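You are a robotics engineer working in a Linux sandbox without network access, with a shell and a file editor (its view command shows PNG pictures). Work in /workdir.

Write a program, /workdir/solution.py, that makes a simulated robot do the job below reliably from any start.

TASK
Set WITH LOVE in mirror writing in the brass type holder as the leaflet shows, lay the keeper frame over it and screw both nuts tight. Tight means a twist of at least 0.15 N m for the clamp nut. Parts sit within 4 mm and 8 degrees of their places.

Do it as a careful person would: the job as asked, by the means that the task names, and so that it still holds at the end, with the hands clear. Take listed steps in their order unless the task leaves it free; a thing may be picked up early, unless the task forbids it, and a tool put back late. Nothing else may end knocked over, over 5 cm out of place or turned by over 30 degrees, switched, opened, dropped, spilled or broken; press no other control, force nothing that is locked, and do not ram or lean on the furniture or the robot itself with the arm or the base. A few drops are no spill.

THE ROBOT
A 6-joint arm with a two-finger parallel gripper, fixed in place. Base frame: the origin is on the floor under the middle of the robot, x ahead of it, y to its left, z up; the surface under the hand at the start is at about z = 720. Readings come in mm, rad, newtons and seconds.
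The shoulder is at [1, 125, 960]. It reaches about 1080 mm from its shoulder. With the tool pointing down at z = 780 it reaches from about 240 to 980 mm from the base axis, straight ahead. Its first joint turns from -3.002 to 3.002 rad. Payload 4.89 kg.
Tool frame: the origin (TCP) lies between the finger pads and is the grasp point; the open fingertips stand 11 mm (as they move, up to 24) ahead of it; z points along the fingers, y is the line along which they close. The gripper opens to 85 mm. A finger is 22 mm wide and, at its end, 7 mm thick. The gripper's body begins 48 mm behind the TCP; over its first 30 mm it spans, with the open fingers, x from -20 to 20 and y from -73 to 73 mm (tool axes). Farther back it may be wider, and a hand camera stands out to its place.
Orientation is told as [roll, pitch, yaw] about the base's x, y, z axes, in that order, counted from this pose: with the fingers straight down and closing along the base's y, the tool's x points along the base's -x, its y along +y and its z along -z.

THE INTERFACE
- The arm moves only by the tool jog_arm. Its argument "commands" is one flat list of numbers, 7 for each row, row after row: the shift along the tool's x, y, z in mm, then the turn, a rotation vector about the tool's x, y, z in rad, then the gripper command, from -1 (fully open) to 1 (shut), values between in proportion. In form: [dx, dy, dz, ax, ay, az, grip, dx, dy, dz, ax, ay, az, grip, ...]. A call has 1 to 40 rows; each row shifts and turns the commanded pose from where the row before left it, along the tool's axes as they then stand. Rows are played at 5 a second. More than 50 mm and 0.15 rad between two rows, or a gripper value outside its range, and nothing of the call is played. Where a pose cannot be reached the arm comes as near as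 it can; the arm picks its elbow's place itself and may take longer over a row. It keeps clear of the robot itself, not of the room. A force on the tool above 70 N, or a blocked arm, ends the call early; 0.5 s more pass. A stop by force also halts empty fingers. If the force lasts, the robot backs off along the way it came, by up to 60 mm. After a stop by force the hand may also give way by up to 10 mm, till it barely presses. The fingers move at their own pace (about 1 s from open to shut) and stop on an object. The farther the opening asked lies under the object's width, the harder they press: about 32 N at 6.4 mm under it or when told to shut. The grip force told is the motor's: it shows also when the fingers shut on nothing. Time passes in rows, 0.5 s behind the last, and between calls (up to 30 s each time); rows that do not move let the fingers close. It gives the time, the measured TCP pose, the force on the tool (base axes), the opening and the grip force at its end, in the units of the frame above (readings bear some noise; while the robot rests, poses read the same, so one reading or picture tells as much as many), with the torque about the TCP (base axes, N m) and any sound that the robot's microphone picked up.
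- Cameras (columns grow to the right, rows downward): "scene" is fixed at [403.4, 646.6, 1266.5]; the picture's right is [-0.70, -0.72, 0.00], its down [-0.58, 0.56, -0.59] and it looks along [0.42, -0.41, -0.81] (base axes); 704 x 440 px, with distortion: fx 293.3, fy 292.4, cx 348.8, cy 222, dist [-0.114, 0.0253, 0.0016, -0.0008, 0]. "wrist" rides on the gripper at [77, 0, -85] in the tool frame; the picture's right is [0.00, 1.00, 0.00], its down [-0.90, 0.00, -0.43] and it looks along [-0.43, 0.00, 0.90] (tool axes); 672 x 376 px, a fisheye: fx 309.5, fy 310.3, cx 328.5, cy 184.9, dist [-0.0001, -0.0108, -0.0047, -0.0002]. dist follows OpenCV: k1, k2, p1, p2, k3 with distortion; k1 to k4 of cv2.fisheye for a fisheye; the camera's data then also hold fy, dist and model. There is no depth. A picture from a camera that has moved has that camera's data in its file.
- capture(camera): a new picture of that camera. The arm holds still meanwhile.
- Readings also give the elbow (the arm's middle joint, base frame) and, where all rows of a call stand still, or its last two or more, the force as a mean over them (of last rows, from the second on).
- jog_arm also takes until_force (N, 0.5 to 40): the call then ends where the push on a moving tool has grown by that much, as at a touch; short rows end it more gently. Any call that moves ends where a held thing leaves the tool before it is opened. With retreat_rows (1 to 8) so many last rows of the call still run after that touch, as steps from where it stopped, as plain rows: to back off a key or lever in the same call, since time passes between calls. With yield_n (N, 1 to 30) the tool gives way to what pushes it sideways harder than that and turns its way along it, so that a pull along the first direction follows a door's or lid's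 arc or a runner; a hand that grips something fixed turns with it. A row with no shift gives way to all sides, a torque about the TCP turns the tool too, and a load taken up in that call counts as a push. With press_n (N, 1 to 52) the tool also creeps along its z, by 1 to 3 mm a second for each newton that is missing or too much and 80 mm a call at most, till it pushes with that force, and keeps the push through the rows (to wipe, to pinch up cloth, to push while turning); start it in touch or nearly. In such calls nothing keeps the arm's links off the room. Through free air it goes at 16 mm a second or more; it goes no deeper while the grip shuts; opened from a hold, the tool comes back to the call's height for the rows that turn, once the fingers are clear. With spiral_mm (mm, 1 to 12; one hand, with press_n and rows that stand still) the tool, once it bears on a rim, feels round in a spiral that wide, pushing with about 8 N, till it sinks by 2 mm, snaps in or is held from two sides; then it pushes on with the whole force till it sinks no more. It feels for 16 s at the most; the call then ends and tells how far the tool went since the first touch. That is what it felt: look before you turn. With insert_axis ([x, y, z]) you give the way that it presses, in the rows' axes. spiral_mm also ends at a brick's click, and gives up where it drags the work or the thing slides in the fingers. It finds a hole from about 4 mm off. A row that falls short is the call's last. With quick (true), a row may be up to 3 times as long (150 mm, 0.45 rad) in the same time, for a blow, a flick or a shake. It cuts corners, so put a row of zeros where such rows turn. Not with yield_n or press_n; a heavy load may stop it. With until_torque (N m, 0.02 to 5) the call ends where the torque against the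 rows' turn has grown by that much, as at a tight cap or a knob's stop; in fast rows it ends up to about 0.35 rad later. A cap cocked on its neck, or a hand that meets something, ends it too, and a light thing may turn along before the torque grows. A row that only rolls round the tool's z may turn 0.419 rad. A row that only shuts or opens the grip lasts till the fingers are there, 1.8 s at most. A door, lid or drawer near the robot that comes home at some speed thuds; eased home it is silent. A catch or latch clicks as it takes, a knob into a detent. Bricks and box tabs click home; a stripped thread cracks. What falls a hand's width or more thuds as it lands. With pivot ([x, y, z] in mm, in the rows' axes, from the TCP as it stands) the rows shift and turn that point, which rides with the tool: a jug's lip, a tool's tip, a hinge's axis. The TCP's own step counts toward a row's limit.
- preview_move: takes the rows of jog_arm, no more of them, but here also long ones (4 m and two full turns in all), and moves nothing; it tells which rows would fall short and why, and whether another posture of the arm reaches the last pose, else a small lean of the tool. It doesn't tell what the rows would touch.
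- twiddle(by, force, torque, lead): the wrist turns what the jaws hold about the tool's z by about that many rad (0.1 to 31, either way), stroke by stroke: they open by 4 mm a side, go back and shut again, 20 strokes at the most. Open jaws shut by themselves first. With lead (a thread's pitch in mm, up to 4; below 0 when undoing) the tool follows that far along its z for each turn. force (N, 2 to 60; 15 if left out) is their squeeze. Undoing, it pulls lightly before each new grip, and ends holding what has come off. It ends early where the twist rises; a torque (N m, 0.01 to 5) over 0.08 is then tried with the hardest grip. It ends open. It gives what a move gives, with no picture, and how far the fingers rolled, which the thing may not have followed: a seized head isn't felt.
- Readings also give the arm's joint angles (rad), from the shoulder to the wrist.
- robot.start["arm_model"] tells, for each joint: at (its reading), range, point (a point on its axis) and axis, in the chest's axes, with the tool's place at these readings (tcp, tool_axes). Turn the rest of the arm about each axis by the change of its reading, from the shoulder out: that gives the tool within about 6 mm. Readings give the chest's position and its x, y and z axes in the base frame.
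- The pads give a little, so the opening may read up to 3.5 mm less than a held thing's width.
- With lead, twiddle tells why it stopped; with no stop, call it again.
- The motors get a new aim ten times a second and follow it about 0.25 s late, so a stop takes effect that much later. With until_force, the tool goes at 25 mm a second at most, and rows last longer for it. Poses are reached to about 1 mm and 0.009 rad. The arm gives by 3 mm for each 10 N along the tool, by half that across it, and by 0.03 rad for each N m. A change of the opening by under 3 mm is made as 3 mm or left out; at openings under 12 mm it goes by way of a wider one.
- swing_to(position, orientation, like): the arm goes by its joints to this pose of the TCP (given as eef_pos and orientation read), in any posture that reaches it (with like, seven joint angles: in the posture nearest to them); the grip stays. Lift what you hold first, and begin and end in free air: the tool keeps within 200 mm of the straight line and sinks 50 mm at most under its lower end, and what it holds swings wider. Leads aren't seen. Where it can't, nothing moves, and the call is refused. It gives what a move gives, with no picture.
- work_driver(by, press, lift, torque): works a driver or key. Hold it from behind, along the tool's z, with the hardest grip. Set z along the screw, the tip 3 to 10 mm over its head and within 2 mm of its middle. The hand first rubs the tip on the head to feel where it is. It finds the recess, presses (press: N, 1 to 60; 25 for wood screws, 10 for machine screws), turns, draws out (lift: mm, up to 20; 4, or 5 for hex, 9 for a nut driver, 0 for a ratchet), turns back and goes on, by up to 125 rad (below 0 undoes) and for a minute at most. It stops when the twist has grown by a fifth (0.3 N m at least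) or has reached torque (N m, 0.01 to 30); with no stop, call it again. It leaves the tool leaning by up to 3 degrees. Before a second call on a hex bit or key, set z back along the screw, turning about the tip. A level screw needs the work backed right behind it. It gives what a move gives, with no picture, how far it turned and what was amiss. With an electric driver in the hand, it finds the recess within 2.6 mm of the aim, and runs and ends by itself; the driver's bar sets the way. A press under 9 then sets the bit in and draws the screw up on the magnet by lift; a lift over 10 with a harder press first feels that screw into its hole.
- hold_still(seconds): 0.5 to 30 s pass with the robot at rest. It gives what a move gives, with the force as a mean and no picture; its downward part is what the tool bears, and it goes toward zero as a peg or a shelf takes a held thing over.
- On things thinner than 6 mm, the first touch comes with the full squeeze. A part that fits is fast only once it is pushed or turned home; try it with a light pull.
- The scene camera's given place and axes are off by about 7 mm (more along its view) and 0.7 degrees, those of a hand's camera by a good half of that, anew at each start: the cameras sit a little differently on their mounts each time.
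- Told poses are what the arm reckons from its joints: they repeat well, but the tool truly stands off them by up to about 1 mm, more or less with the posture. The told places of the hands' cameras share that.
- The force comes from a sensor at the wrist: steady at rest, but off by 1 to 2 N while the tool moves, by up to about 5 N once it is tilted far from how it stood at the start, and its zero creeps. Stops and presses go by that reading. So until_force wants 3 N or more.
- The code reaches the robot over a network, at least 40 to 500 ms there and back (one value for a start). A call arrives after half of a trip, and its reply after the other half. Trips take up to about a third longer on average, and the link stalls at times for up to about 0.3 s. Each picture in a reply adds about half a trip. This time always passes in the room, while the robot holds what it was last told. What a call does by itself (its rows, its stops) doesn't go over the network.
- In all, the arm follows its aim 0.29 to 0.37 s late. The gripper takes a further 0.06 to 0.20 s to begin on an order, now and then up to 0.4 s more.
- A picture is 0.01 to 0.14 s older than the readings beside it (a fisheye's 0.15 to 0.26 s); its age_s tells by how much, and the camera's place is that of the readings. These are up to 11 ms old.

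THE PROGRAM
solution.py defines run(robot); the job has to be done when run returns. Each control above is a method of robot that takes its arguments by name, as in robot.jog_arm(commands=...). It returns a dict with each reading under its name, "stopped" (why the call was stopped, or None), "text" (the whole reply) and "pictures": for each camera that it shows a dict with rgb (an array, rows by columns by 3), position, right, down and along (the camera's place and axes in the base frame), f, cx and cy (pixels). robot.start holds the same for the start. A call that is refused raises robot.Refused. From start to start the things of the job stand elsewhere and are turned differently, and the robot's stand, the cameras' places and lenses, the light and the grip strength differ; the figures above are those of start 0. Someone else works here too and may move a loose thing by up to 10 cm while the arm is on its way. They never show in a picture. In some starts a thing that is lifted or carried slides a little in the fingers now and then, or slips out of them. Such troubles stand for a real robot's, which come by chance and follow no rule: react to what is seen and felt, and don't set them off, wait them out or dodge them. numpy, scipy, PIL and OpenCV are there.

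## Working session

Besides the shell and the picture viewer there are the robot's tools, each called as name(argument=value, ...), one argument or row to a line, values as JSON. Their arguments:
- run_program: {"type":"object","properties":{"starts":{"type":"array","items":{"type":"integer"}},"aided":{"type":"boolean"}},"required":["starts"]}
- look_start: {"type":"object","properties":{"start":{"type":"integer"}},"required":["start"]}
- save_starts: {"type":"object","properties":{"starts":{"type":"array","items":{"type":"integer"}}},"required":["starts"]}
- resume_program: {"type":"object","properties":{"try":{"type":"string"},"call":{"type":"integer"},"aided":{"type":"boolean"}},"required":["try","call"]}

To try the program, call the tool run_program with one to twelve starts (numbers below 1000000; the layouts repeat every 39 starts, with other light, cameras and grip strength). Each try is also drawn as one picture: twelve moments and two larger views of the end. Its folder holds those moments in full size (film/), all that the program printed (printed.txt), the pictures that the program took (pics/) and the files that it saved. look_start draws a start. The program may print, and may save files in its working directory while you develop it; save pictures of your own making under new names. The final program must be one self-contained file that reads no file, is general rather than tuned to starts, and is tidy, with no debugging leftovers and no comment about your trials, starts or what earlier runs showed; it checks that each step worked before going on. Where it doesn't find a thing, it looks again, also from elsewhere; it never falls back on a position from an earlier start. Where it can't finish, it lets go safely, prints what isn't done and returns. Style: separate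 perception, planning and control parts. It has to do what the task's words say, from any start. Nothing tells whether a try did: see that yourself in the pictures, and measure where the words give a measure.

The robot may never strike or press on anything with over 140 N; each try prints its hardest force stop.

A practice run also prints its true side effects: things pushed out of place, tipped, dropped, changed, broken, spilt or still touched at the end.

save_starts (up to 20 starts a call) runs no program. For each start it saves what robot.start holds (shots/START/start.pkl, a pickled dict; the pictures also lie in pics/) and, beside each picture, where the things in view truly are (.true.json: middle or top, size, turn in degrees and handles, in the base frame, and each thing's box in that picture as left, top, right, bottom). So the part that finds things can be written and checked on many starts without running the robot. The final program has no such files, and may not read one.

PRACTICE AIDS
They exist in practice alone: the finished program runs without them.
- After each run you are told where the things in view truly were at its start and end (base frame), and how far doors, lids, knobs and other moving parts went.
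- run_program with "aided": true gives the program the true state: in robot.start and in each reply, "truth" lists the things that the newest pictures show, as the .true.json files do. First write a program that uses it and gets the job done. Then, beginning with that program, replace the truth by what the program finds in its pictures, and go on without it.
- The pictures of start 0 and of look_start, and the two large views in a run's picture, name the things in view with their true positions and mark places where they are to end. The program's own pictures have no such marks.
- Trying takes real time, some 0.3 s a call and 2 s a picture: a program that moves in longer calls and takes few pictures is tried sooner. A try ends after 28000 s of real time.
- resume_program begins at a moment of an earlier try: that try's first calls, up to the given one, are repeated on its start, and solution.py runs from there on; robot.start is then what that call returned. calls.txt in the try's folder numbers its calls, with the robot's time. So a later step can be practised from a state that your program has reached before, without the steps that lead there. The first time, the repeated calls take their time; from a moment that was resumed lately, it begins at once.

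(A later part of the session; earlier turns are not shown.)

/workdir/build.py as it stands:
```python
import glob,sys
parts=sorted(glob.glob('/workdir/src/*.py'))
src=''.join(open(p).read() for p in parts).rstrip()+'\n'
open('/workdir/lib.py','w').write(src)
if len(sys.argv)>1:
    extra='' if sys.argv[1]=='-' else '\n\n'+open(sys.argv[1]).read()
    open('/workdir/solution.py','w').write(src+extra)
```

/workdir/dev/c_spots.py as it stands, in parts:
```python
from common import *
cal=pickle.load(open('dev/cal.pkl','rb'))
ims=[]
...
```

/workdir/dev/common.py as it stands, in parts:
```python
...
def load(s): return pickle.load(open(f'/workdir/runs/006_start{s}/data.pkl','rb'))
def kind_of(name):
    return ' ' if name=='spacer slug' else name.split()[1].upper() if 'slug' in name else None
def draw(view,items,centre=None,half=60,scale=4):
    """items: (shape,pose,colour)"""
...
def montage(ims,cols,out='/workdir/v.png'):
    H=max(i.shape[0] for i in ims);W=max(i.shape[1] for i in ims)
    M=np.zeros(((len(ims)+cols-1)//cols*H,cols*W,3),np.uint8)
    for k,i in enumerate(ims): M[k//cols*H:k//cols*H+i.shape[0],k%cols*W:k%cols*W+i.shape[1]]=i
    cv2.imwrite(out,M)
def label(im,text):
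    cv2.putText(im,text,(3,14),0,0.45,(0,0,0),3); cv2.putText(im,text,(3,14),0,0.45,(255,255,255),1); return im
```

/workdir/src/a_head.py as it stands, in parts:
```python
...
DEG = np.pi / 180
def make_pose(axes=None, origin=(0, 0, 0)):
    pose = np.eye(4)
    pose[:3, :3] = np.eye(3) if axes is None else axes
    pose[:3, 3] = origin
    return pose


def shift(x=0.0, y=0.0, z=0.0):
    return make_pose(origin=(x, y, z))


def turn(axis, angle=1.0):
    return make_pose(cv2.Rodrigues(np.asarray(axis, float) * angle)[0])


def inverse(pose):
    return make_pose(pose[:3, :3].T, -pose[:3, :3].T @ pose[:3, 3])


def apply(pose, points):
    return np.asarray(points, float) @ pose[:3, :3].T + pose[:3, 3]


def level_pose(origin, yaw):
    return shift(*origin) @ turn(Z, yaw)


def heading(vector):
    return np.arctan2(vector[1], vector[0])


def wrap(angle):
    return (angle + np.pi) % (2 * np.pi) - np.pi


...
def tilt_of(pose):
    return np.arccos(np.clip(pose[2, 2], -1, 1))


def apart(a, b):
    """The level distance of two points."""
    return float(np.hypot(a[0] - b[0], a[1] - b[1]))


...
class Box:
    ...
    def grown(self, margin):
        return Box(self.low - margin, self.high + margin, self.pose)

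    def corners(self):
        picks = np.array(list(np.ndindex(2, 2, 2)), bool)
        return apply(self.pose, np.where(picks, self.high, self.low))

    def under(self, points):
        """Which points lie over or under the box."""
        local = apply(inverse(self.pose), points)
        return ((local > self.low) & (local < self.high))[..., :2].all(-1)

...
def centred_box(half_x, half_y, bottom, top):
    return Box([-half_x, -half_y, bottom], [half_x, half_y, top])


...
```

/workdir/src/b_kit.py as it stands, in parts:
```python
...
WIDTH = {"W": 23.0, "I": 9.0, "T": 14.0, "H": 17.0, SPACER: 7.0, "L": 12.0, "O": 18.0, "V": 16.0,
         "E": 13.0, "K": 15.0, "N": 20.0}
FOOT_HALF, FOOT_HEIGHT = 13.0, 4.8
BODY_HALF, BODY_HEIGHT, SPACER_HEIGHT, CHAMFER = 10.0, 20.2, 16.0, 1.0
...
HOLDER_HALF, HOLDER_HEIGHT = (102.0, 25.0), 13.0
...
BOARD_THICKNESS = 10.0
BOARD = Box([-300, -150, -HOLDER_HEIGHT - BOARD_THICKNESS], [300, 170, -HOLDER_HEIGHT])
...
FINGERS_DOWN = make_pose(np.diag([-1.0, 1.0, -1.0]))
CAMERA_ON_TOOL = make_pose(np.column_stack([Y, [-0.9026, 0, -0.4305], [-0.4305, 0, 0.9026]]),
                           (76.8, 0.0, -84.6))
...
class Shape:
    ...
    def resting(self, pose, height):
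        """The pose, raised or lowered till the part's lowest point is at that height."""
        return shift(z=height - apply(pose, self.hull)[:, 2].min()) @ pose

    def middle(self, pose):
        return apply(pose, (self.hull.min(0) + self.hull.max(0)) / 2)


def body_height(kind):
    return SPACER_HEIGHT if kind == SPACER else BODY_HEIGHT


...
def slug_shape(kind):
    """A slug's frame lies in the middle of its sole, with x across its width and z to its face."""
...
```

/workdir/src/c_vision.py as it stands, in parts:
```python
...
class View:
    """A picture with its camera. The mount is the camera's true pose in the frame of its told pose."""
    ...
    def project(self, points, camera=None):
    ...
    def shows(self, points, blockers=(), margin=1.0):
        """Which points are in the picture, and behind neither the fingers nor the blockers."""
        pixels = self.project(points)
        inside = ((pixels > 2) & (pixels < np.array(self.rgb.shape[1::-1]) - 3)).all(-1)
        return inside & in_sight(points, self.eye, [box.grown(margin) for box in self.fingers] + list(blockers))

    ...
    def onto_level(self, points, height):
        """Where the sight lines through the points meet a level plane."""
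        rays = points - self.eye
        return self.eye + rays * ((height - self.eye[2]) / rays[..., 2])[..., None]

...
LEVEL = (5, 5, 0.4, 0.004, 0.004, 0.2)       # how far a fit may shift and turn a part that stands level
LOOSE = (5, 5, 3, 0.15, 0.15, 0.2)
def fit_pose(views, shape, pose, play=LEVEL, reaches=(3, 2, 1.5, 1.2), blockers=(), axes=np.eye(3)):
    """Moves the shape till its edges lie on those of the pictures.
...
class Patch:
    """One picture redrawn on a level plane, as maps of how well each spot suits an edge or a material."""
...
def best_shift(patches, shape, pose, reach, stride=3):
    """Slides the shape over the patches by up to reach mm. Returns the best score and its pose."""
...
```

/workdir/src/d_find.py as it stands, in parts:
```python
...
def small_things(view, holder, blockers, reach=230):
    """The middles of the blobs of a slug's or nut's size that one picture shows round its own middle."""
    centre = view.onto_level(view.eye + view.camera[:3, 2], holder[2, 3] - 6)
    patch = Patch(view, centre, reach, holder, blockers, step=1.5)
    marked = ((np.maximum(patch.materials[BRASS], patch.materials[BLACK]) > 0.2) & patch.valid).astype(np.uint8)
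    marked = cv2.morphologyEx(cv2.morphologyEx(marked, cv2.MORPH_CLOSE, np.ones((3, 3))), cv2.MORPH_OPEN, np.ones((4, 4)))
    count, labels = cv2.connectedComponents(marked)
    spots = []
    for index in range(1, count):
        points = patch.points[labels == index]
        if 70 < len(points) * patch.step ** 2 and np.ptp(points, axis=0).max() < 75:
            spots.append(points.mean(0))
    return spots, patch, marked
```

View /workdir/start0/pics/000_scene.png

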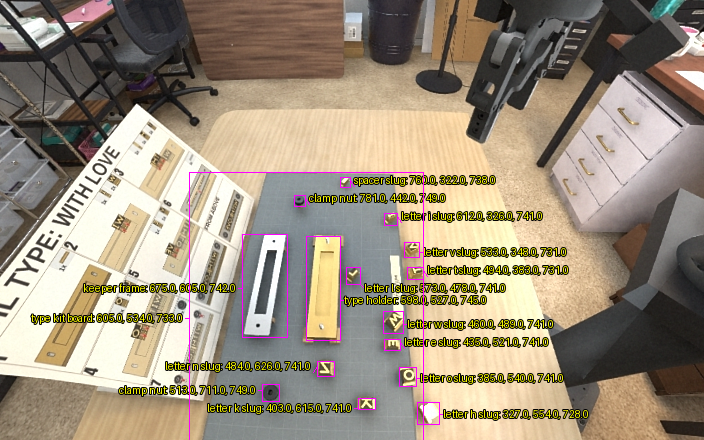

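View /workdir/start0/pics/000_wrist.png

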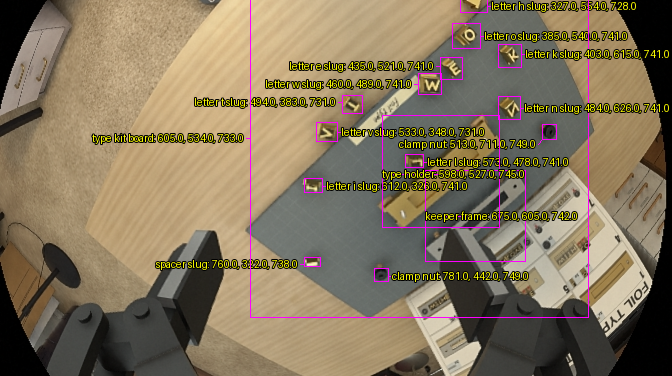

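```bash
cd /workdir && python3 - <<'E'
import re
s=open('src/d_find.py').read()
s=s.replace("    return spots, patch, marked","    return spots\n")
s+='''

def lying_postures(kind):
    """How a slug can lie on a level ground: on either side, on its front or back, or on its face."""
    flank = np.pi / 2 + np.arctan2(FOOT_HALF - BODY_HALF, body_height(kind) - CHAMFER - FOOT_HEIGHT)
    return [turn(Y, np.pi / 2), turn(Y, -np.pi / 2), turn(X, flank), turn(X, -flank), turn(X, np.pi)]


def yaws(count):
    return [turn(Z, 2 * np.pi * i / count) for i in range(count)]


def grounds_near(spot, holder):
    """The heights of the board or the table, or of both near the board's edge."""
    board, top = BOARD.placed(holder), holder[2, 3] - HOLDER_HEIGHT
    return [top] * bool(board.grown(12).under(spot)) + [top - BOARD_THICKNESS] * (not board.grown(-12).under(spot))


def leans_near(spot, holder):
    """The turns of a slug whose sole rests half on the board's edge and half on the table."""
    local = apply(inverse(holder), spot)
    edges = [(BOARD.low, 0, -1), (BOARD.high, 0, 1), (BOARD.low, 1, -1), (BOARD.high, 1, 1)]
    return [turn(np.cross(Z, side * holder[:3, axis]), angle * DEG) for corner, axis, side in edges
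            if abs(local[axis] - corner[axis] - 8 * side) < 16 for angle in (23, 31)]


@dataclass
class Reading:
    """What some pictures say that a thing is, and how it lies."""
    kind: str
    pose: np.ndarray
    score: float
    quality: float
    support: float
    lead: float = 0.0


class Examiner:
    """Tests guesses about the thing at one spot against the pictures that show it."""

    def __init__(self, views, spot, holder, blockers):
        self.views, self.spot, self.holder, self.blockers = views, spot, holder, blockers
        self.patches = [Patch(view, spot, 50, holder, blockers) for view in views]

    def placed(self, shape, axes, ground):
        pose = shift(*self.spot - shape.middle(axes)) @ axes
        return shape.resting(pose, ground)

    def judge(self, kind, shape, pose, play):
        pose, support = fit_pose(self.views, shape, pose, play, blockers=self.blockers)
        score, full = sum(patch.score(shape, pose) for patch in self.patches)
        return Reading(kind, pose, score, score / max(full, 1.0), support)

    def best(self, guesses, keep=12):
        """Guesses are (kind, turn, ground height, play). Returns the best readings, best first."""
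        tries = []
        for kind, axes, ground, play in guesses:
            shape = slug_shape(kind)
            tries.append((*best_shift(self.patches, shape, self.placed(shape, axes, ground), 10), kind, play))
        tries.sort(key=lambda found: -found[0])
        readings = [self.judge(kind, slug_shape(kind), pose, play) for _, pose, kind, play in tries[:keep]]
        return sorted(readings, key=lambda reading: -reading.score)

    def upright(self, kinds):
        return self.best([(kind, yaw, ground, LEVEL) for kind in kinds for yaw in yaws(36)
                          for ground in grounds_near(self.spot, self.holder)])

    def tipped(self, kinds):
        table = self.holder[2, 3] + BOARD.low[2]
        lying = [(kind, yaw @ posture, ground, LEVEL) for kind in kinds for posture in lying_postures(kind)
                 for yaw in yaws(30) for ground in grounds_near(self.spot, self.holder)]
        leaning = [(kind, lean @ yaw, table, LOOSE) for kind in kinds for yaw in yaws(30)
                   for lean in leans_near(self.spot, self.holder)]
        return self.best(lying, 24) + self.best(leaning)
'''
open('src/d_find.py','w').write(s)
E
python3 build.py
cat > dev/c_id.py <<'E'
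from common import *
cal=pickle.load(open('dev/cal.pkl','rb'))
rng=np.random.default_rng(0)
ims=[]
for s in map(int,sys.argv[1:]):
    d=load(s); m,h=cal[s]
    views=[View(e['pic'],m,85) for e in d[5:10]]
    bl=[centred_box(102,25,-13,0).placed(h)]
    T={}
    for e in d[5:10]: T.update(e['truth'])
    for n,t in T.items():
        k=kind_of(n)
        if not k: continue
        c=np.array(t['centre'],float)+[*rng.normal(0,2.5,2),0]; c[2]=h[2,3]-6
        vs=[v for v in views if v.shows(c+np.array([[20,0,0],[-20,0,0],[0,20,0],[0,-20,0]]),bl).all()]
        vs=sorted(vs,key=lambda v:np.linalg.norm(v.eye-c))[:2]
        if not vs: print(s,k,'unseen'); continue
        t0=time.time()
        R=Examiner(vs,c,h,bl).upright(list(WIDTH))
        b=R[0]; o=[r for r in R if r.kind!=b.kind or abs(np.sin(heading(r.pose[:3,0])-heading(b.pose[:3,0])))>0.3 or (b.kind not in'IHO N' and r.pose[:3,0]@b.pose[:3,0]<0)]
        dy=wrap(heading(b.pose[:3,0])-t['yaw']*DEG)/DEG
        if k in 'IHO N': dy=(dy+90)%180-90
        ok=b.kind==k and abs(dy)<4
        print(s,repr(k),'T%d'%t['tilt'],len(vs),'->',repr(b.kind),'ok ' if ok else 'BAD','dy %.1f'%dy,b.pose[:2,3]-t['centre'][:2],'s %.0f q %.2f sup %.2f'%(b.score,b.quality,b.support),'next',(o[0].kind,'%.2f'%(o[0].score/b.score)) if o else '','%.1fs'%(time.time()-t0))
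E
(python3 dev/c_id.py 5 12 18 21 32 34 > /tmp/a.txt &  OMP_NUM_THREADS=1 python3 dev/c_id.py 6 13 19 23 33 35 > /tmp/b.txt; wait); cat /tmp/a.txt /tmp/b.txt
```

```text
5 'W' T0 2 -> 'W' ok  dy 2.1 [ 0.2  -0.64] s 242 q 0.24 sup 0.50 next ('V', '0.41') 1.0s
5 'I' T102 2 -> ' ' BAD dy 1.5 [-0.85  0.86] s 200 q 0.38 sup 0.37 next ('I', '0.95') 0.7s
5 'T' T0 2 -> 'T' ok  dy 2.1 [-0.43 -0.51] s 187 q 0.26 sup 0.59 next ('T', '0.69') 0.7s
5 'H' T0 2 -> 'H' ok  dy 0.4 [0.16 0.05] s 354 q 0.36 sup 0.49 next ('K', '0.73') 1.2s
5 ' ' T0 2 -> 'I' BAD dy -2.2 [-0.12 -0.47] s 48 q 0.09 sup 0.52 next (' ', '0.81') 0.6s
5 'L' T0 2 -> 'L' BAD dy -5.7 [0.24 0.36] s 145 q 0.23 sup 0.42 next ('E', '0.78') 0.9s
5 'O' T0 2 -> 'O' ok  dy -2.6 [-1.86  0.77] s 249 q 0.28 sup 0.50 next  1.0s
5 'V' T0 2 -> 'V' ok  dy 0.8 [ 0.04 -0.42] s 384 q 0.47 sup 0.65 next ('K', '0.69') 0.5s
5 'E' T0 2 -> 'E' ok  dy -0.1 [ 0.15 -1.1 ] s 165 q 0.22 sup 0.48 next ('E', '0.76') 0.5s
5 'N' T0 2 -> 'N' ok  dy -1.3 [ 0.15 -1.2 ] s 362 q 0.35 sup 0.55 next ('H', '0.78') 0.6s
5 'K' T0 2 -> 'K' ok  dy 0.7 [-0.38 -0.05] s 210 q 0.26 sup 0.49 next ('V', '0.55') 0.5s
12 'W' T0 2 -> 'W' ok  dy -0.5 [ 1.05 -1.35] s 632 q 0.60 sup 0.83 next ('W', '0.57') 0.6s
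12 'I' T90 2 -> 'L' BAD dy 2.9 [ 2.44 -0.31] s 39 q 0.06 sup 0.36 next ('E', '0.93') 0.5s
12 'T' T0 2 -> 'T' ok  dy 0.1 [ 1.24 -1.25] s 390 q 0.56 sup 0.83 next ('T', '0.68') 0.5s
12 'H' T0 2 -> 'H' ok  dy -0.5 [ 1.47 -0.66] s 576 q 0.65 sup 0.88 next ('E', '0.58') 0.6s
12 ' ' T0 2 -> ' ' ok  dy 0.3 [ 1.   -1.64] s 195 q 0.52 sup 0.59 next ('L', '0.54') 0.5s
12 'L' T0 2 -> 'L' ok  dy -0.2 [ 0.88 -0.42] s 409 q 0.67 sup 0.80 next ('E', '0.84') 0.5s
12 'O' T0 2 -> 'O' ok  dy 0.3 [ 0.51 -0.68] s 554 q 0.61 sup 0.83 next ('O', '0.62') 0.6s
12 'V' T0 2 -> 'V' ok  dy -0.4 [ 0.76 -1.46] s 440 q 0.55 sup 0.79 next ('W', '0.60') 0.9s
12 'E' T0 2 -> 'E' ok  dy 0.0 [ 0.8 -1.8] s 451 q 0.61 sup 0.75 next ('E', '0.72') 0.5s
12 'K' T0 2 -> 'K' ok  dy -0.3 [ 1.06 -0.44] s 481 q 0.60 sup 0.84 next ('K', '0.56') 0.6s
12 'N' T0 2 -> 'N' ok  dy -0.2 [ 0.63 -1.19] s 673 q 0.65 sup 0.74 next ('H', '0.63') 0.6s
18 'W' T90 2 -> 'N' BAD dy -158.4 [0.3  0.09] s 125 q 0.12 sup 0.31 next ('H', '0.85') 0.6s
18 'I' T0 2 -> 'I' ok  dy -3.8 [-1.28  0.08] s 182 q 0.33 sup 0.49 next (' ', '0.73') 0.5s
18 'T' T0 2 -> 'T' ok  dy 1.1 [-1.88  1.02] s 309 q 0.44 sup 0.55 next ('T', '0.72') 0.5s
18 'H' T0 2 -> 'H' ok  dy 0.7 [ 0.88 -0.01] s 407 q 0.47 sup 0.55 next ('K', '0.65') 0.5s
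18 ' ' T0 2 -> ' ' ok  dy -1.6 [-0.04  0.24] s 180 q 0.48 sup 0.59 next ('L', '0.63') 0.5s
18 'L' T0 2 -> 'L' ok  dy 0.7 [-1.58  0.71] s 332 q 0.51 sup 0.69 next ('E', '0.77') 0.5s
18 'O' T102 2 -> 'O' ok  dy 1.5 [-0.21  1.46] s 136 q 0.16 sup 0.43 next ('H', '0.92') 0.5s
18 'V' T0 2 -> 'V' ok  dy -0.6 [ 1.66 -0.19] s 383 q 0.46 sup 0.57 next ('W', '0.69') 0.9s
18 'E' T0 2 -> 'E' ok  dy -1.1 [0.4  0.24] s 396 q 0.47 sup 0.65 next ('E', '0.80') 0.9s
18 'K' T0 2 -> 'K' ok  dy 0.1 [-1.6   0.46] s 465 q 0.58 sup 0.81 next ('K', '0.55') 0.5s
18 'N' T0 2 -> 'N' ok  dy -0.5 [-0.75  1.26] s 594 q 0.57 sup 0.56 next ('H', '0.69') 0.6s
21 'W' T23 2 -> 'W' ok  dy -1.6 [-2.95 -1.58] s 240 q 0.24 sup 0.49 next ('W', '0.76') 0.9s
21 'I' T0 2 -> 'I' ok  dy 0.1 [-0.95  1.35] s 340 q 0.59 sup 0.82 next ('T', '0.56') 0.5s
21 'T' T0 2 -> 'T' ok  dy 0.4 [-0.22  0.73] s 407 q 0.60 sup 0.84 next ('T', '0.71') 0.5s
21 'H' T102 2 -> 'H' ok  dy 0.6 [-0.68  1.27] s 129 q 0.15 sup 0.48 next ('E', '0.97') 0.5s
21 ' ' T0 2 -> ' ' ok  dy 0.8 [-0.95  0.25] s 175 q 0.46 sup 0.68 next ('I', '0.30') 0.5s
21 'L' T0 2 -> 'L' ok  dy 1.6 [-0.79 -0.22] s 373 q 0.60 sup 0.80 next ('E', '0.76') 0.5s
21 'O' T0 2 -> 'O' ok  dy 0.4 [-1.2  -0.29] s 505 q 0.57 sup 0.77 next ('O', '0.62') 0.5s
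21 'V' T0 2 -> 'V' ok  dy 0.8 [-0.39  0.24] s 455 q 0.62 sup 0.73 next ('W', '0.63') 0.5s
21 'E' T0 2 -> 'E' ok  dy 1.5 [-0.72  0.08] s 444 q 0.61 sup 0.76 next ('E', '0.74') 0.5s
21 'K' T0 2 -> 'K' ok  dy -0.1 [-0.66 -0.42] s 477 q 0.60 sup 0.81 next ('K', '0.55') 0.6s
21 'N' T0 2 -> 'N' ok  dy 0.3 [0.03 0.45] s 684 q 0.66 sup 0.78 next ('H', '0.62') 0.6s
32 'W' T0 2 -> 'W' ok  dy -0.3 [ 0.07 -0.02] s 645 q 0.63 sup 0.86 next ('V', '0.54') 0.6s
32 'I' T0 2 -> 'I' ok  dy -0.8 [-0.44 -0.25] s 290 q 0.50 sup 0.91 next ('E', '0.44') 0.5s
32 'T' T0 2 -> 'T' ok  dy -0.0 [-0.26  0.42] s 399 q 0.57 sup 0.92 next ('T', '0.72') 0.5s
32 'H' T0 2 -> 'H' ok  dy -1.1 [-0.22  0.13] s 489 q 0.55 sup 0.87 next ('N', '0.56') 0.5s
32 ' ' T90 2 -> ' ' BAD dy -13.9 [0.61 2.82] s 16 q 0.04 sup 0.41 next (' ', '-0.90') 0.5s
32 'L' T0 2 -> 'L' ok  dy 0.7 [-0.3   0.19] s 374 q 0.60 sup 0.83 next ('E', '0.82') 0.5s
32 'O' T90 2 -> 'N' BAD dy -28.3 [0.67 0.99] s 80 q 0.08 sup 0.49 next (' ', '0.67') 0.5s
32 'V' T90 2 -> ' ' BAD dy -24.5 [-6.14  3.92] s 72 q 0.17 sup 0.51 next ('N', '0.81') 0.5s
32 'E' T0 2 -> 'E' ok  dy -0.1 [0.13 0.45] s 413 q 0.57 sup 0.87 next ('E', '0.70') 0.6s
32 'K' T0 2 -> 'K' ok  dy -0.2 [-0.18  0.63] s 503 q 0.64 sup 0.87 next ('K', '0.56') 0.6s
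32 'N' T0 2 -> 'N' ok  dy 0.1 [-0.    0.14] s 667 q 0.65 sup 0.80 next ('H', '0.64') 0.6s
34 'W' T90 2 -> 'N' BAD dy 81.3 [ 1.39 -0.51] s 117 q 0.13 sup 0.37 next ('W', '1.00') 0.6s
34 'I' T0 2 -> 'I' ok  dy -0.3 [ 0.32 -1.16] s 260 q 0.46 sup 0.74 next ('T', '0.43') 0.9s
34 'T' T0 2 -> 'T' BAD dy -4.7 [0.31 0.1 ] s 298 q 0.40 sup 0.51 next ('T', '0.73') 0.9s
34 'H' T0 2 -> 'H' ok  dy -0.5 [ 0.6  -0.58] s 511 q 0.58 sup 0.73 next ('K', '0.55') 0.5s
34 ' ' T0 2 -> ' ' ok  dy -0.6 [-0.73 -0.4 ] s 120 q 0.30 sup 0.64 next ('I', '0.71') 0.5s
34 'L' T0 2 -> 'L' ok  dy -0.6 [ 0.32 -0.89] s 393 q 0.59 sup 0.78 next ('E', '0.77') 0.5s
34 'O' T90 2 -> 'N' BAD dy 24.6 [1.44 0.35] s 138 q 0.14 sup 0.37 next ('E', '0.63') 0.5s
34 'V' T0 2 -> 'V' ok  dy -1.3 [-0.04 -0.41] s 449 q 0.56 sup 0.77 next ('K', '0.64') 0.5s
34 'E' T0 2 -> 'E' ok  dy 0.1 [-0.03  0.22] s 412 q 0.56 sup 0.79 next ('E', '0.67') 0.5s
34 'N' T0 2 -> 'N' ok  dy 1.2 [ 0.27 -0.86] s 629 q 0.60 sup 0.72 next ('H', '0.70') 0.6s
34 'K' T0 2 -> 'K' ok  dy 2.4 [-1.42 -0.13] s 322 q 0.40 sup 0.49 next ('V', '0.76') 0.5s
6 'W' T24 2 -> 'W' ok  dy 0.7 [-4.21 -4.57] s 236 q 0.25 sup 0.37 next ('W', '0.93') 1.4s
6 'I' T0 2 -> 'I' ok  dy -0.2 [-0.68 -0.3 ] s 245 q 0.44 sup 0.70 next (' ', '0.56') 0.7s
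6 'T' T0 2 -> 'T' ok  dy 1.5 [-0.76 -0.65] s 429 q 0.61 sup 0.78 next ('T', '0.71') 0.7s
6 'H' T0 2 -> 'H' ok  dy 0.7 [ 0.25 -0.86] s 440 q 0.52 sup 0.78 next ('E', '0.55') 0.7s
6 ' ' T0 2 -> ' ' ok  dy 0.6 [-0.58 -0.66] s 203 q 0.48 sup 0.63 next ('I', '0.40') 0.6s
6 'L' T0 2 -> 'L' ok  dy -0.6 [-0.2  -0.83] s 392 q 0.56 sup 0.79 next ('E', '0.74') 0.6s
6 'O' T0 2 -> 'O' ok  dy 0.4 [ 0.09 -0.83] s 470 q 0.54 sup 0.75 next ('O', '0.71') 0.6s
6 'V' T0 2 -> 'V' ok  dy -0.1 [-0.41 -0.15] s 470 q 0.62 sup 0.76 next ('K', '0.63') 0.6s
6 'E' T0 2 -> 'E' ok  dy -0.8 [-0.37 -0.72] s 406 q 0.50 sup 0.77 next ('E', '0.74') 0.6s
6 'K' T0 2 -> 'K' ok  dy -0.3 [-0.2  -0.65] s 472 q 0.59 sup 0.82 next ('V', '0.56') 0.5s
6 'N' T0 2 -> 'N' ok  dy 0.4 [ 0.22 -1.37] s 626 q 0.60 sup 0.70 next ('H', '0.67') 0.6s
13 'W' T0 2 -> 'W' ok  dy 0.5 [-0.45  0.35] s 623 q 0.58 sup 0.83 next ('V', '0.59') 0.6s
13 'I' T0 2 -> 'I' ok  dy 0.8 [-0.6   0.58] s 297 q 0.47 sup 0.83 next ('E', '0.49') 0.5s
13 'T' T0 2 -> 'T' ok  dy -1.3 [-0.33 -0.85] s 392 q 0.57 sup 0.75 next ('T', '0.71') 0.5s
13 'H' T0 2 -> 'H' ok  dy 0.5 [-0.19  0.18] s 489 q 0.51 sup 0.80 next ('K', '0.62') 0.6s
13 ' ' T0 2 -> ' ' ok  dy -0.4 [-0.42  0.07] s 223 q 0.58 sup 0.74 next ('L', '0.41') 0.5s
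13 'L' T32 2 -> 'L' BAD dy -12.9 [-2.94 -2.91] s 103 q 0.16 sup 0.51 next ('E', '0.87') 0.5s
13 'O' T0 2 -> 'O' ok  dy -0.7 [-0.8  -0.44] s 514 q 0.60 sup 0.72 next ('O', '0.62') 0.5s
13 'V' T27 2 -> 'V' BAD dy 9.8 [ 3.93 -4.34] s 198 q 0.23 sup 0.50 next ('E', '0.86') 0.5s
13 'E' T0 2 -> 'E' ok  dy 0.0 [-0.14  0.59] s 389 q 0.52 sup 0.88 next ('E', '0.72') 0.9s
13 'K' T0 2 -> 'K' ok  dy -0.2 [-0.43 -0.18] s 499 q 0.62 sup 0.82 next ('K', '0.57') 0.5s
13 'N' T0 2 -> 'N' ok  dy -0.4 [0.73 0.66] s 668 q 0.63 sup 0.79 next ('H', '0.63') 0.6s
19 'W' T25 2 -> 'W' ok  dy -2.9 [ 4.8  -3.09] s 222 q 0.21 sup 0.52 next ('N', '0.78') 0.6s
19 'I' T0 2 -> 'I' ok  dy 0.9 [ 0.5  -0.35] s 336 q 0.60 sup 0.85 next ('L', '0.59') 0.5s
19 'T' T0 2 -> 'T' ok  dy 1.5 [ 0.39 -0.71] s 484 q 0.72 sup 0.92 next ('T', '0.77') 0.5s
19 'H' T0 2 -> 'H' ok  dy 0.1 [ 0.05 -0.82] s 623 q 0.71 sup 0.88 next ('E', '0.58') 0.5s
19 ' ' T0 2 -> ' ' ok  dy -1.6 [ 1.06 -0.71] s 146 q 0.39 sup 0.80 next ('H', '0.18') 0.5s
19 'L' T0 2 -> 'L' ok  dy -0.1 [ 0.29 -0.15] s 429 q 0.65 sup 0.83 next ('E', '0.84') 0.5s
19 'O' T0 2 -> 'O' ok  dy -0.6 [-0.46 -0.28] s 594 q 0.68 sup 0.83 next ('O', '0.53') 0.5s
19 'V' T0 2 -> 'V' ok  dy -0.4 [ 0.68 -0.01] s 498 q 0.63 sup 0.87 next ('K', '0.60') 0.5s
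19 'E' T0 2 -> 'E' ok  dy 0.3 [-0.04 -0.75] s 517 q 0.63 sup 0.93 next ('E', '0.77') 0.5s
19 'N' T0 2 -> 'N' ok  dy 0.2 [ 0.4  -0.24] s 739 q 0.70 sup 0.84 next ('H', '0.66') 0.6s
19 'K' T0 2 -> 'K' ok  dy 0.6 [-0.06 -0.69] s 544 q 0.68 sup 0.91 next ('K', '0.56') 0.5s
23 'W' T0 2 -> 'W' ok  dy -0.5 [-0.79 -1.28] s 615 q 0.60 sup 0.77 next ('V', '0.53') 0.6s
23 'I' T0 2 -> 'I' ok  dy 1.4 [-0.17 -2.11] s 294 q 0.51 sup 0.80 next ('L', '0.63') 0.5s
23 'T' T90 2 -> ' ' BAD dy 154.6 [7.48 1.49] s 113 q 0.23 sup 0.51 next ('K', '0.53') 0.5s
23 'H' T28 2 -> 'H' ok  dy 1.2 [-3.18 -6.13] s 174 q 0.21 sup 0.47 next ('O', '0.79') 0.6s
23 ' ' T0 2 -> ' ' ok  dy 0.7 [-0.43 -0.89] s 185 q 0.50 sup 0.71 next ('I', '0.35') 0.5s
23 'L' T0 2 -> 'L' ok  dy -0.4 [0.14 0.13] s 331 q 0.50 sup 0.75 next ('E', '0.66') 0.5s
23 'O' T102 2 -> 'O' BAD dy 5.3 [-0.42  0.19] s 167 q 0.18 sup 0.47 next ('H', '0.93') 0.5s
23 'V' T0 2 -> 'V' ok  dy 0.1 [-0.8  -0.02] s 434 q 0.55 sup 0.84 next ('W', '0.63') 0.6s
23 'E' T0 2 -> 'E' ok  dy -3.0 [-0.22 -1.4 ] s 446 q 0.61 sup 0.74 next ('E', '0.71') 0.5s
23 'K' T0 2 -> 'K' ok  dy -0.4 [ 0.01 -0.73] s 491 q 0.62 sup 0.81 next ('K', '0.54') 0.5s
23 'N' T0 2 -> 'N' ok  dy -0.9 [ 0.86 -1.12] s 630 q 0.61 sup 0.76 next ('H', '0.70') 0.6s
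33 'W' T0 2 -> 'W' ok  dy 0.6 [-0.39 -0.95] s 671 q 0.63 sup 0.84 next ('V', '0.56') 0.6s
33 'I' T90 2 -> 'K' BAD dy 1.9 [ 2.12 -0.16] s 17 q 0.02 sup 0.42 next ('H', '0.76') 0.9s
33 'T' T0 2 -> 'T' ok  dy -0.5 [-0.19 -0.94] s 387 q 0.56 sup 0.84 next ('T', '0.73') 0.5s
33 'H' T0 2 -> 'H' ok  dy -0.1 [-0.73  0.04] s 518 q 0.61 sup 0.82 next ('N', '0.59') 0.5s
33 ' ' T0 2 -> ' ' ok  dy -0.7 [-0.04 -0.29] s 73 q 0.19 sup 0.78 next ('I', '0.42') 0.5s
33 'L' T0 2 -> 'L' ok  dy 0.3 [ 0.15 -0.26] s 381 q 0.59 sup 0.82 next ('E', '0.73') 0.5s
33 'O' T0 2 -> 'O' ok  dy -0.1 [-0.49 -0.68] s 576 q 0.65 sup 0.79 next ('O', '0.62') 0.6s
33 'V' T0 2 -> 'V' ok  dy -0.6 [-0.14 -0.82] s 476 q 0.63 sup 0.80 next ('W', '0.64') 0.6s
33 'E' T102 2 -> 'E' ok  dy 2.1 [0.73 1.07] s 153 q 0.20 sup 0.51 next ('E', '0.84') 0.5s
33 'N' T0 2 -> 'N' ok  dy 0.6 [-0.47 -0.22] s 634 q 0.61 sup 0.73 next ('H', '0.66') 0.6s
33 'K' T0 2 -> 'K' ok  dy -0.3 [-0.25 -0.82] s 469 q 0.59 sup 0.85 next ('K', '0.58') 0.6s
35 'W' T0 2 -> 'W' ok  dy -1.0 [-1.66  0.21] s 592 q 0.56 sup 0.70 next ('N', '0.58') 0.6s
35 'I' T0 2 -> 'I' ok  dy 0.1 [-0.26  0.29] s 254 q 0.43 sup 0.69 next ('L', '0.52') 0.9s
35 'T' T90 2 -> 'E' BAD dy -2.3 [0.23 0.71] s 67 q 0.09 sup 0.33 next ('H', '0.99') 0.6s
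35 'H' T29 2 -> 'E' BAD dy -1.3 [0.31 0.09] s 144 q 0.19 sup 0.50 next ('H', '0.95') 0.6s
35 ' ' T0 2 -> ' ' ok  dy 0.1 [ 0.59 -0.11] s 199 q 0.50 sup 0.50 next ('I', '0.37') 0.5s
35 'L' T0 2 -> 'L' ok  dy 1.9 [-0.14  0.23] s 309 q 0.50 sup 0.59 next ('E', '0.76') 0.5s
35 'O' T0 2 -> 'O' ok  dy 0.4 [ 0.61 -0.28] s 516 q 0.57 sup 0.65 next ('O', '0.62') 0.5s
35 'V' T0 2 -> 'V' ok  dy 2.2 [0.55 0.38] s 390 q 0.52 sup 0.59 next ('W', '0.56') 0.5s
35 'E' T0 2 -> 'E' ok  dy 0.1 [-0.12 -0.71] s 392 q 0.50 sup 0.73 next ('E', '0.77') 0.5s
35 'N' T0 2 -> 'N' ok  dy -0.5 [ 1.18 -0.37] s 587 q 0.56 sup 0.65 next ('H', '0.65') 0.6s
35 'K' T0 2 -> 'K' ok  dy -1.2 [ 0.22 -0.3 ] s 454 q 0.57 sup 0.69 next ('K', '0.56') 0.5s
```

```bash
cd /workdir && cat dev/vis0.py | sed -n 1,45p; cat > dev/c_tip.py <<'E'
from common import *
cal=pickle.load(open('dev/cal.pkl','rb'))
rng=np.random.default_rng(0)
ims=[]
for s in map(int,sys.argv[2:]):
    d=load(s); m,h=cal[s]
    bl=[centred_box(102,25,-13,0).placed(h)]
    for i in range(10,len(d),3):
        vs=[View(e['pic'],m,85) for e in d[i:i+3]]
        aim=vs[0].onto_level(vs[0].eye+vs[0].camera[:3,2],730)
        T={}
        for e in d[i:i+3]: T.update(e['truth'])
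        n,t=min(((n,t) for n,t in T.items() if kind_of(n)),key=lambda x:apart(x[1]['centre'],aim))
        k=kind_of(n)
        c=np.array(t['centre'],float)+[*rng.normal(0,2,2),0]; c[2]=h[2,3]-8
        t0=time.time()
        ex=Examiner(vs,c,h,bl)
        R=sorted(ex.upright(list(WIDTH))+ex.tipped(list(WIDTH)),key=lambda r:-r.score)
        b=R[0]
        o=[r for r in R if r.kind!=b.kind or r.pose[:3,2]@b.pose[:3,2]<.9 or abs(r.pose[:3,0]@b.pose[:3,0])<.9 or (b.kind not in'IHO N' and r.pose[:3,0]@b.pose[:3,0]<0)]
        ok=b.kind==k and abs(tilt_of(b.pose)/DEG-t['tilt'])<5
        print(s,repr(k),'T%d'%t['tilt'],'->',repr(b.kind),'T%.0f'%(tilt_of(b.pose)/DEG),'ok ' if ok else 'BAD',slug_shape(b.kind).middle(b.pose)-t['centre'],'s %.0f q %.2f sup %.2f'%(b.score,b.quality,b.support),'next',(o[0].kind,'T%.0f'%(tilt_of(o[0].pose)/DEG),'%.2f'%(o[0].score/b.score)) if o else '','%.1fs'%(time.time()-t0),flush=True)
        if t['tilt']: ims+=[label(draw(v,[(slug_shape(b.kind),b.pose,(0,0,255))],c,36,2.5),f'{s} {k}>{b.kind}') for v in vs]
montage(ims,9,sys.argv[1])
E
export OMP_NUM_THREADS=1; (python3 dev/c_tip.py v.png 5 12 18 21 32 34 > /tmp/a.txt &  python3 dev/c_tip.py v2.png 6 13 19 23 33 35 > /tmp/b.txt; wait); cat /tmp/a.txt /tmp/b.txt
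```

```text
import numpy as np, cv2, pickle
from scipy.spatial.transform import Rotation as Rot
from scipy.optimize import least_squares
from scipy.ndimage import map_coordinates
def cam_of(pic,m):
    C=np.stack([pic['right'],pic['down'],pic['along']],1); u,_,vt=np.linalg.svd(C); C=u@vt
    return pic['position']+C@m[:3], C@Rot.from_rotvec(m[3:6]).as_matrix()
def proj(pic,m,P):
    o,C=cam_of(pic,m); q=(P-o)@C
    r=np.hypot(q[...,0],q[...,1])+1e-9; t=np.arctan2(r,q[...,2]); k=pic['dist']
    d=t*(1+k[0]*t**2+k[1]*t**4+k[2]*t**6+k[3]*t**8)/r
    s=1+(m[6] if len(m)>6 else 0)
    return np.stack([pic['cx']+s*pic['f']*d*q[...,0],pic['cy']+s*pic['fy']*d*q[...,1]],-1)
def samp(img,uv):
    sh=uv.shape[:-1]; uv=uv.reshape(-1,2)
    return np.stack([map_coordinates(img[...,c].astype(np.float32),[uv[:,1],uv[:,0]],order=1,mode='nearest') for c in range(3)],-1).reshape(sh+(3,))
def Rz(a): return Rot.from_euler('z',a).as_matrix()
def seg(a,b,step=2.,trim=1.5):
    a=np.array(a,float);b=np.array(b,float);L=np.linalg.norm(b-a);t=(b-a)/L
    return a,b,t,L
def find(pic,m,P,T,reach):
    uv=proj(pic,m,P); t=proj(pic,m,P+.3*T)-uv; t/=np.linalg.norm(t,axis=1)[:,None]; n=np.stack([-t[:,1],t[:,0]],1)
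    s=np.arange(-reach-1,reach+1.01,.25)
    pr=sum(samp(pic['rgb'],uv[:,None]+s[None,:,None]*n[:,None]+k*t[:,None]) for k in(-1,0,1))/3
    from scipy.ndimage import gaussian_filter1d
    g=np.linalg.norm(gaussian_filter1d(pr,2.5,axis=1,order=1),axis=2)*4
    i=np.argmax(g[:,4:-4],1)+4; r=np.arange(len(i)); a,b,c=g[r,i-1],g[r,i],g[r,i+1]
    ok=(b>=a)&(b>=c)&(b>2.5)&(uv[:,0]>5)&(uv[:,0]<666)&(uv[:,1]>4)&(uv[:,1]<372)
    ok&=~((uv[:,1]>222)&(np.abs(uv[:,0]-332)>100))
    d=s[i]+.25*.5*(a-c)/np.minimum(a-2*b+c,-1e-6)
    return uv+d[:,None]*n,n,ok
def rect(a,b,z,n=(30,8),f=.93):
    P=[];T=[]
    for s in(-1,1):
        for u in np.linspace(-f,f,n[0]): P.append([u*a,s*b,z]);T.append([1,0,0])
        for u in np.linspace(-f*.9,f*.9,n[1]): P.append([s*a,u*b,z]);T.append([0,1,0])
    return np.array(P),np.array(T,float)
def ortho(pic,m,c,R,w,h,res):
    X,Y=np.meshgrid(np.arange(-w,w+1e-6,res),np.arange(h,-h-1e-6,-res))
    uv=proj(pic,m,c+X[...,None]*R[:,0]+Y[...,None]*R[:,1]).astype(np.float32)
    return cv2.remap(pic['rgb'],uv[...,0],uv[...,1],cv2.INTER_CUBIC)
5 'I' T102 -> 'I' T102 ok  [-0.1  -0.92 -1.11] s 217 q 0.29 sup 0.41 next (' ', 'T90', '0.78') 5.1s
5 ' ' T0 -> ' ' T0 ok  [ 0.39 -0.12 -0.14] s 227 q 0.36 sup 0.65 next (' ', 'T180', '0.17') 4.9s
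12 'I' T90 -> 'I' T90 ok  [ 0.12 -0.66  0.23] s 478 q 0.53 sup 0.58 next (' ', 'T90', '0.70') 6.9s
12 ' ' T0 -> ' ' T0 ok  [ 0.25 -1.11  0.17] s 376 q 0.61 sup 0.64 next (' ', 'T180', '0.71') 5.2s
18 'W' T90 -> 'W' T90 ok  [-0.69  0.15 -0.68] s 624 q 0.51 sup 0.56 next ('W', 'T90', '0.99') 7.4s
18 ' ' T0 -> ' ' T0 ok  [-0.49  1.4  -0.23] s 341 q 0.56 sup 0.52 next (' ', 'T180', '0.58') 5.4s
18 'O' T102 -> 'O' T102 ok  [-0.75  1.25 -1.34] s 498 q 0.49 sup 0.56 next ('H', 'T102', '0.86') 6.7s
21 'W' T23 -> 'W' T22 ok  [-0.47  0.39 -0.19] s 1121 q 0.73 sup 0.87 next ('N', 'T22', '0.50') 7.1s
21 'H' T102 -> 'H' T102 ok  [-0.54  0.43 -0.99] s 458 q 0.47 sup 0.63 next ('O', 'T102', '0.98') 5.2s
21 ' ' T0 -> ' ' T0 ok  [-0.62 -0.34  0.26] s 380 q 0.61 sup 0.68 next (' ', 'T180', '0.66') 4.7s
32 ' ' T90 -> ' ' T90 ok  [-0.35  0.08  0.36] s 351 q 0.51 sup 0.67 next (' ', 'T90', '0.64') 6.2s
32 'O' T90 -> 'O' T90 ok  [-1.2   0.61  0.16] s 559 q 0.50 sup 0.65 next ('N', 'T90', '0.96') 5.2s
32 'V' T90 -> 'K' T90 BAD [-0.14  0.16 -0.71] s 520 q 0.50 sup 0.65 next ('K', 'T90', '0.98') 5.0s
34 'W' T90 -> 'W' T90 ok  [-0.3   0.13 -0.1 ] s 598 q 0.51 sup 0.62 next ('W', 'T90', '0.99') 5.3s
34 ' ' T0 -> ' ' T0 ok  [-0.62 -0.2  -0.46] s 330 q 0.52 sup 0.67 next (' ', 'T180', '0.67') 5.1s
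34 'O' T90 -> 'O' T90 ok  [-0.23 -0.34 -1.33] s 606 q 0.56 sup 0.61 next ('H', 'T90', '0.98') 6.6s
6 'W' T24 -> 'W' T23 ok  [-1.15 -0.93 -0.73] s 1035 q 0.70 sup 0.76 next ('N', 'T23', '0.53') 10.6s
6 ' ' T0 -> ' ' T0 ok  [-0.25 -0.18 -0.4 ] s 392 q 0.62 sup 0.68 next (' ', 'T180', '0.60') 5.2s
13 ' ' T0 -> ' ' T0 ok  [ 0.01 -0.38  0.2 ] s 412 q 0.63 sup 0.70 next (' ', 'T180', '0.63') 5.3s
13 'L' T32 -> 'L' T31 ok  [-0.27 -0.75  0.5 ] s 678 q 0.64 sup 0.72 next ('E', 'T31', '0.73') 11.2s
13 'V' T27 -> 'V' T26 ok  [-0.03 -0.5   0.19] s 749 q 0.65 sup 0.71 next ('K', 'T27', '0.69') 6.8s
19 'W' T25 -> 'W' T24 ok  [ 0.01  0.1  -1.69] s 1042 q 0.66 sup 0.83 next ('V', 'T22', '0.58') 10.8s
19 ' ' T0 -> ' ' T0 ok  [ 0.48  0.01 -0.62] s 339 q 0.53 sup 0.69 next (' ', 'T180', '0.48') 4.9s
23 'T' T90 -> 'T' T90 ok  [-1.   -1.29 -0.77] s 546 q 0.54 sup 0.62 next ('E', 'T90', '0.97') 4.9s
23 'H' T28 -> 'H' T28 ok  [-0.18 -1.32 -0.42] s 864 q 0.64 sup 0.79 next ('E', 'T30', '0.56') 6.7s
23 ' ' T0 -> ' ' T0 ok  [-0.32 -0.74 -0.15] s 399 q 0.64 sup 0.67 next (' ', 'T180', '0.62') 4.7s
23 'O' T102 -> 'O' T102 ok  [-0.11 -0.28 -0.79] s 519 q 0.51 sup 0.61 next ('H', 'T102', '0.88') 5.1s
33 'I' T90 -> 'I' T90 ok  [-0.86 -1.31 -0.04] s 511 q 0.57 sup 0.70 next ('I', 'T90', '0.73') 6.9s
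33 ' ' T0 -> ' ' T0 ok  [-0.77  0.19  0.02] s 301 q 0.50 sup 0.72 next (' ', 'T180', '0.53') 6.2s
33 'E' T102 -> 'E' T102 ok  [-0.34 -0.2  -0.89] s 437 q 0.48 sup 0.66 next ('E', 'T102', '1.00') 5.5s
35 'T' T90 -> 'T' T90 ok  [ 0.28 -0.39 -0.16] s 569 q 0.57 sup 0.56 next ('L', 'T90', '0.96') 5.5s
35 'H' T29 -> 'H' T28 ok  [ 0.37  0.99 -0.27] s 861 q 0.64 sup 0.70 next ('E', 'T31', '0.58') 7.5s
35 ' ' T0 -> ' ' T0 ok  [ 0.9  -0.24  0.49] s 388 q 0.64 sup 0.71 next (' ', 'T180', '0.69') 5.3s
```

View /workdir/v.png

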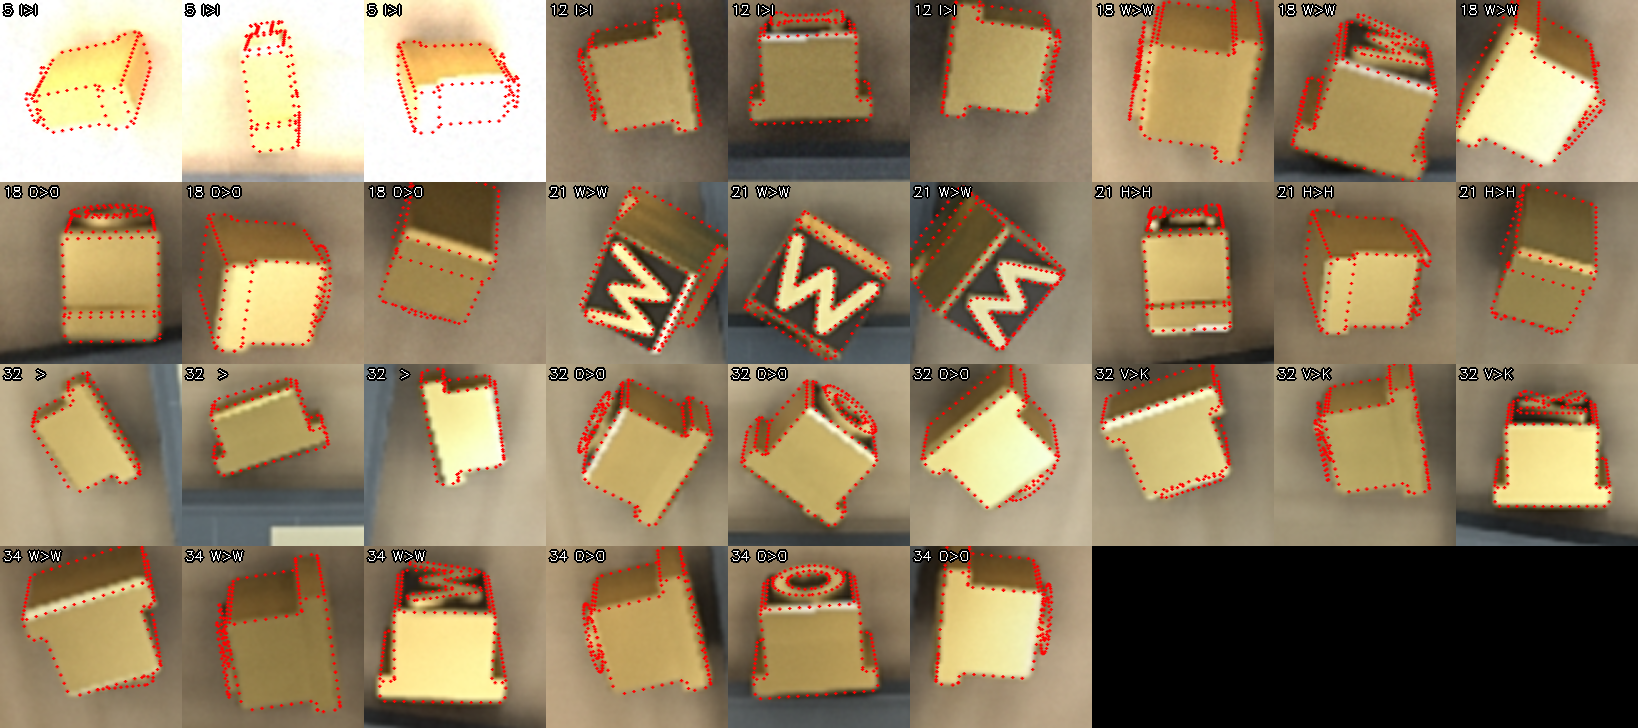

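```bash
cd /workdir && cat > dev/c_hand.py <<'E'
from common import *
import itertools
ims=[]
def wire(im,v,box,col,o=(0,0),k=1):
    C=box.corners()
    for i,j in itertools.combinations(range(8),2):
        if bin(i^j).count('1')==1:
            P=v.project(np.linspace(C[i],C[j],8))
            cv2.polylines(im,[np.round((P-o)*k).astype(np.int32)],False,col,1,cv2.LINE_AA)
for s in map(int,sys.argv[1:]):
    d=pickle.load(open(f'shots/{s}/start.pkl','rb'))
    v=View(d['pictures']['scene'])
    T=make_pose(Rotation.from_euler("xyz", d["orientation"]).as_matrix(),d["eef_pos"]) @ FINGERS_DOWN
    im=cv2.resize(np.clip(v.rgb[...,::-1]*1.0,0,255).astype(np.uint8),None,fx=1.2,fy=1.2)
    B=[Box([-20,-73,-78],[20,73,-48]),Box([-40,-45,-145],[40,45,-78]),Box([-65,-18,-35],[65,18,3],CAMERA_ON_TOOL)]
    for b in B: wire(im,v,b.placed(T),(0,0,255),k=1.2)
    th=json.load(open(f'shots/{s}/pics/000_scene.true.json'))['things']
    kf=[t for t in th if t['name']=='keeper frame']
    if kf:
        H=level_pose(kf[0]['centre'][:2]+[743],-45*DEG)@shift(0,-110)
        wire(im,v,Box([-210,0,0],[210,3,280],shift(0,185,-23)@turn(X,-20*DEG)).placed(H),(255,0,0),k=1.2)
    ims.append(im)
montage(ims,2)
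E
python3 dev/c_hand.py 0 1 2 3 4 7
```

```text
(no output)
```

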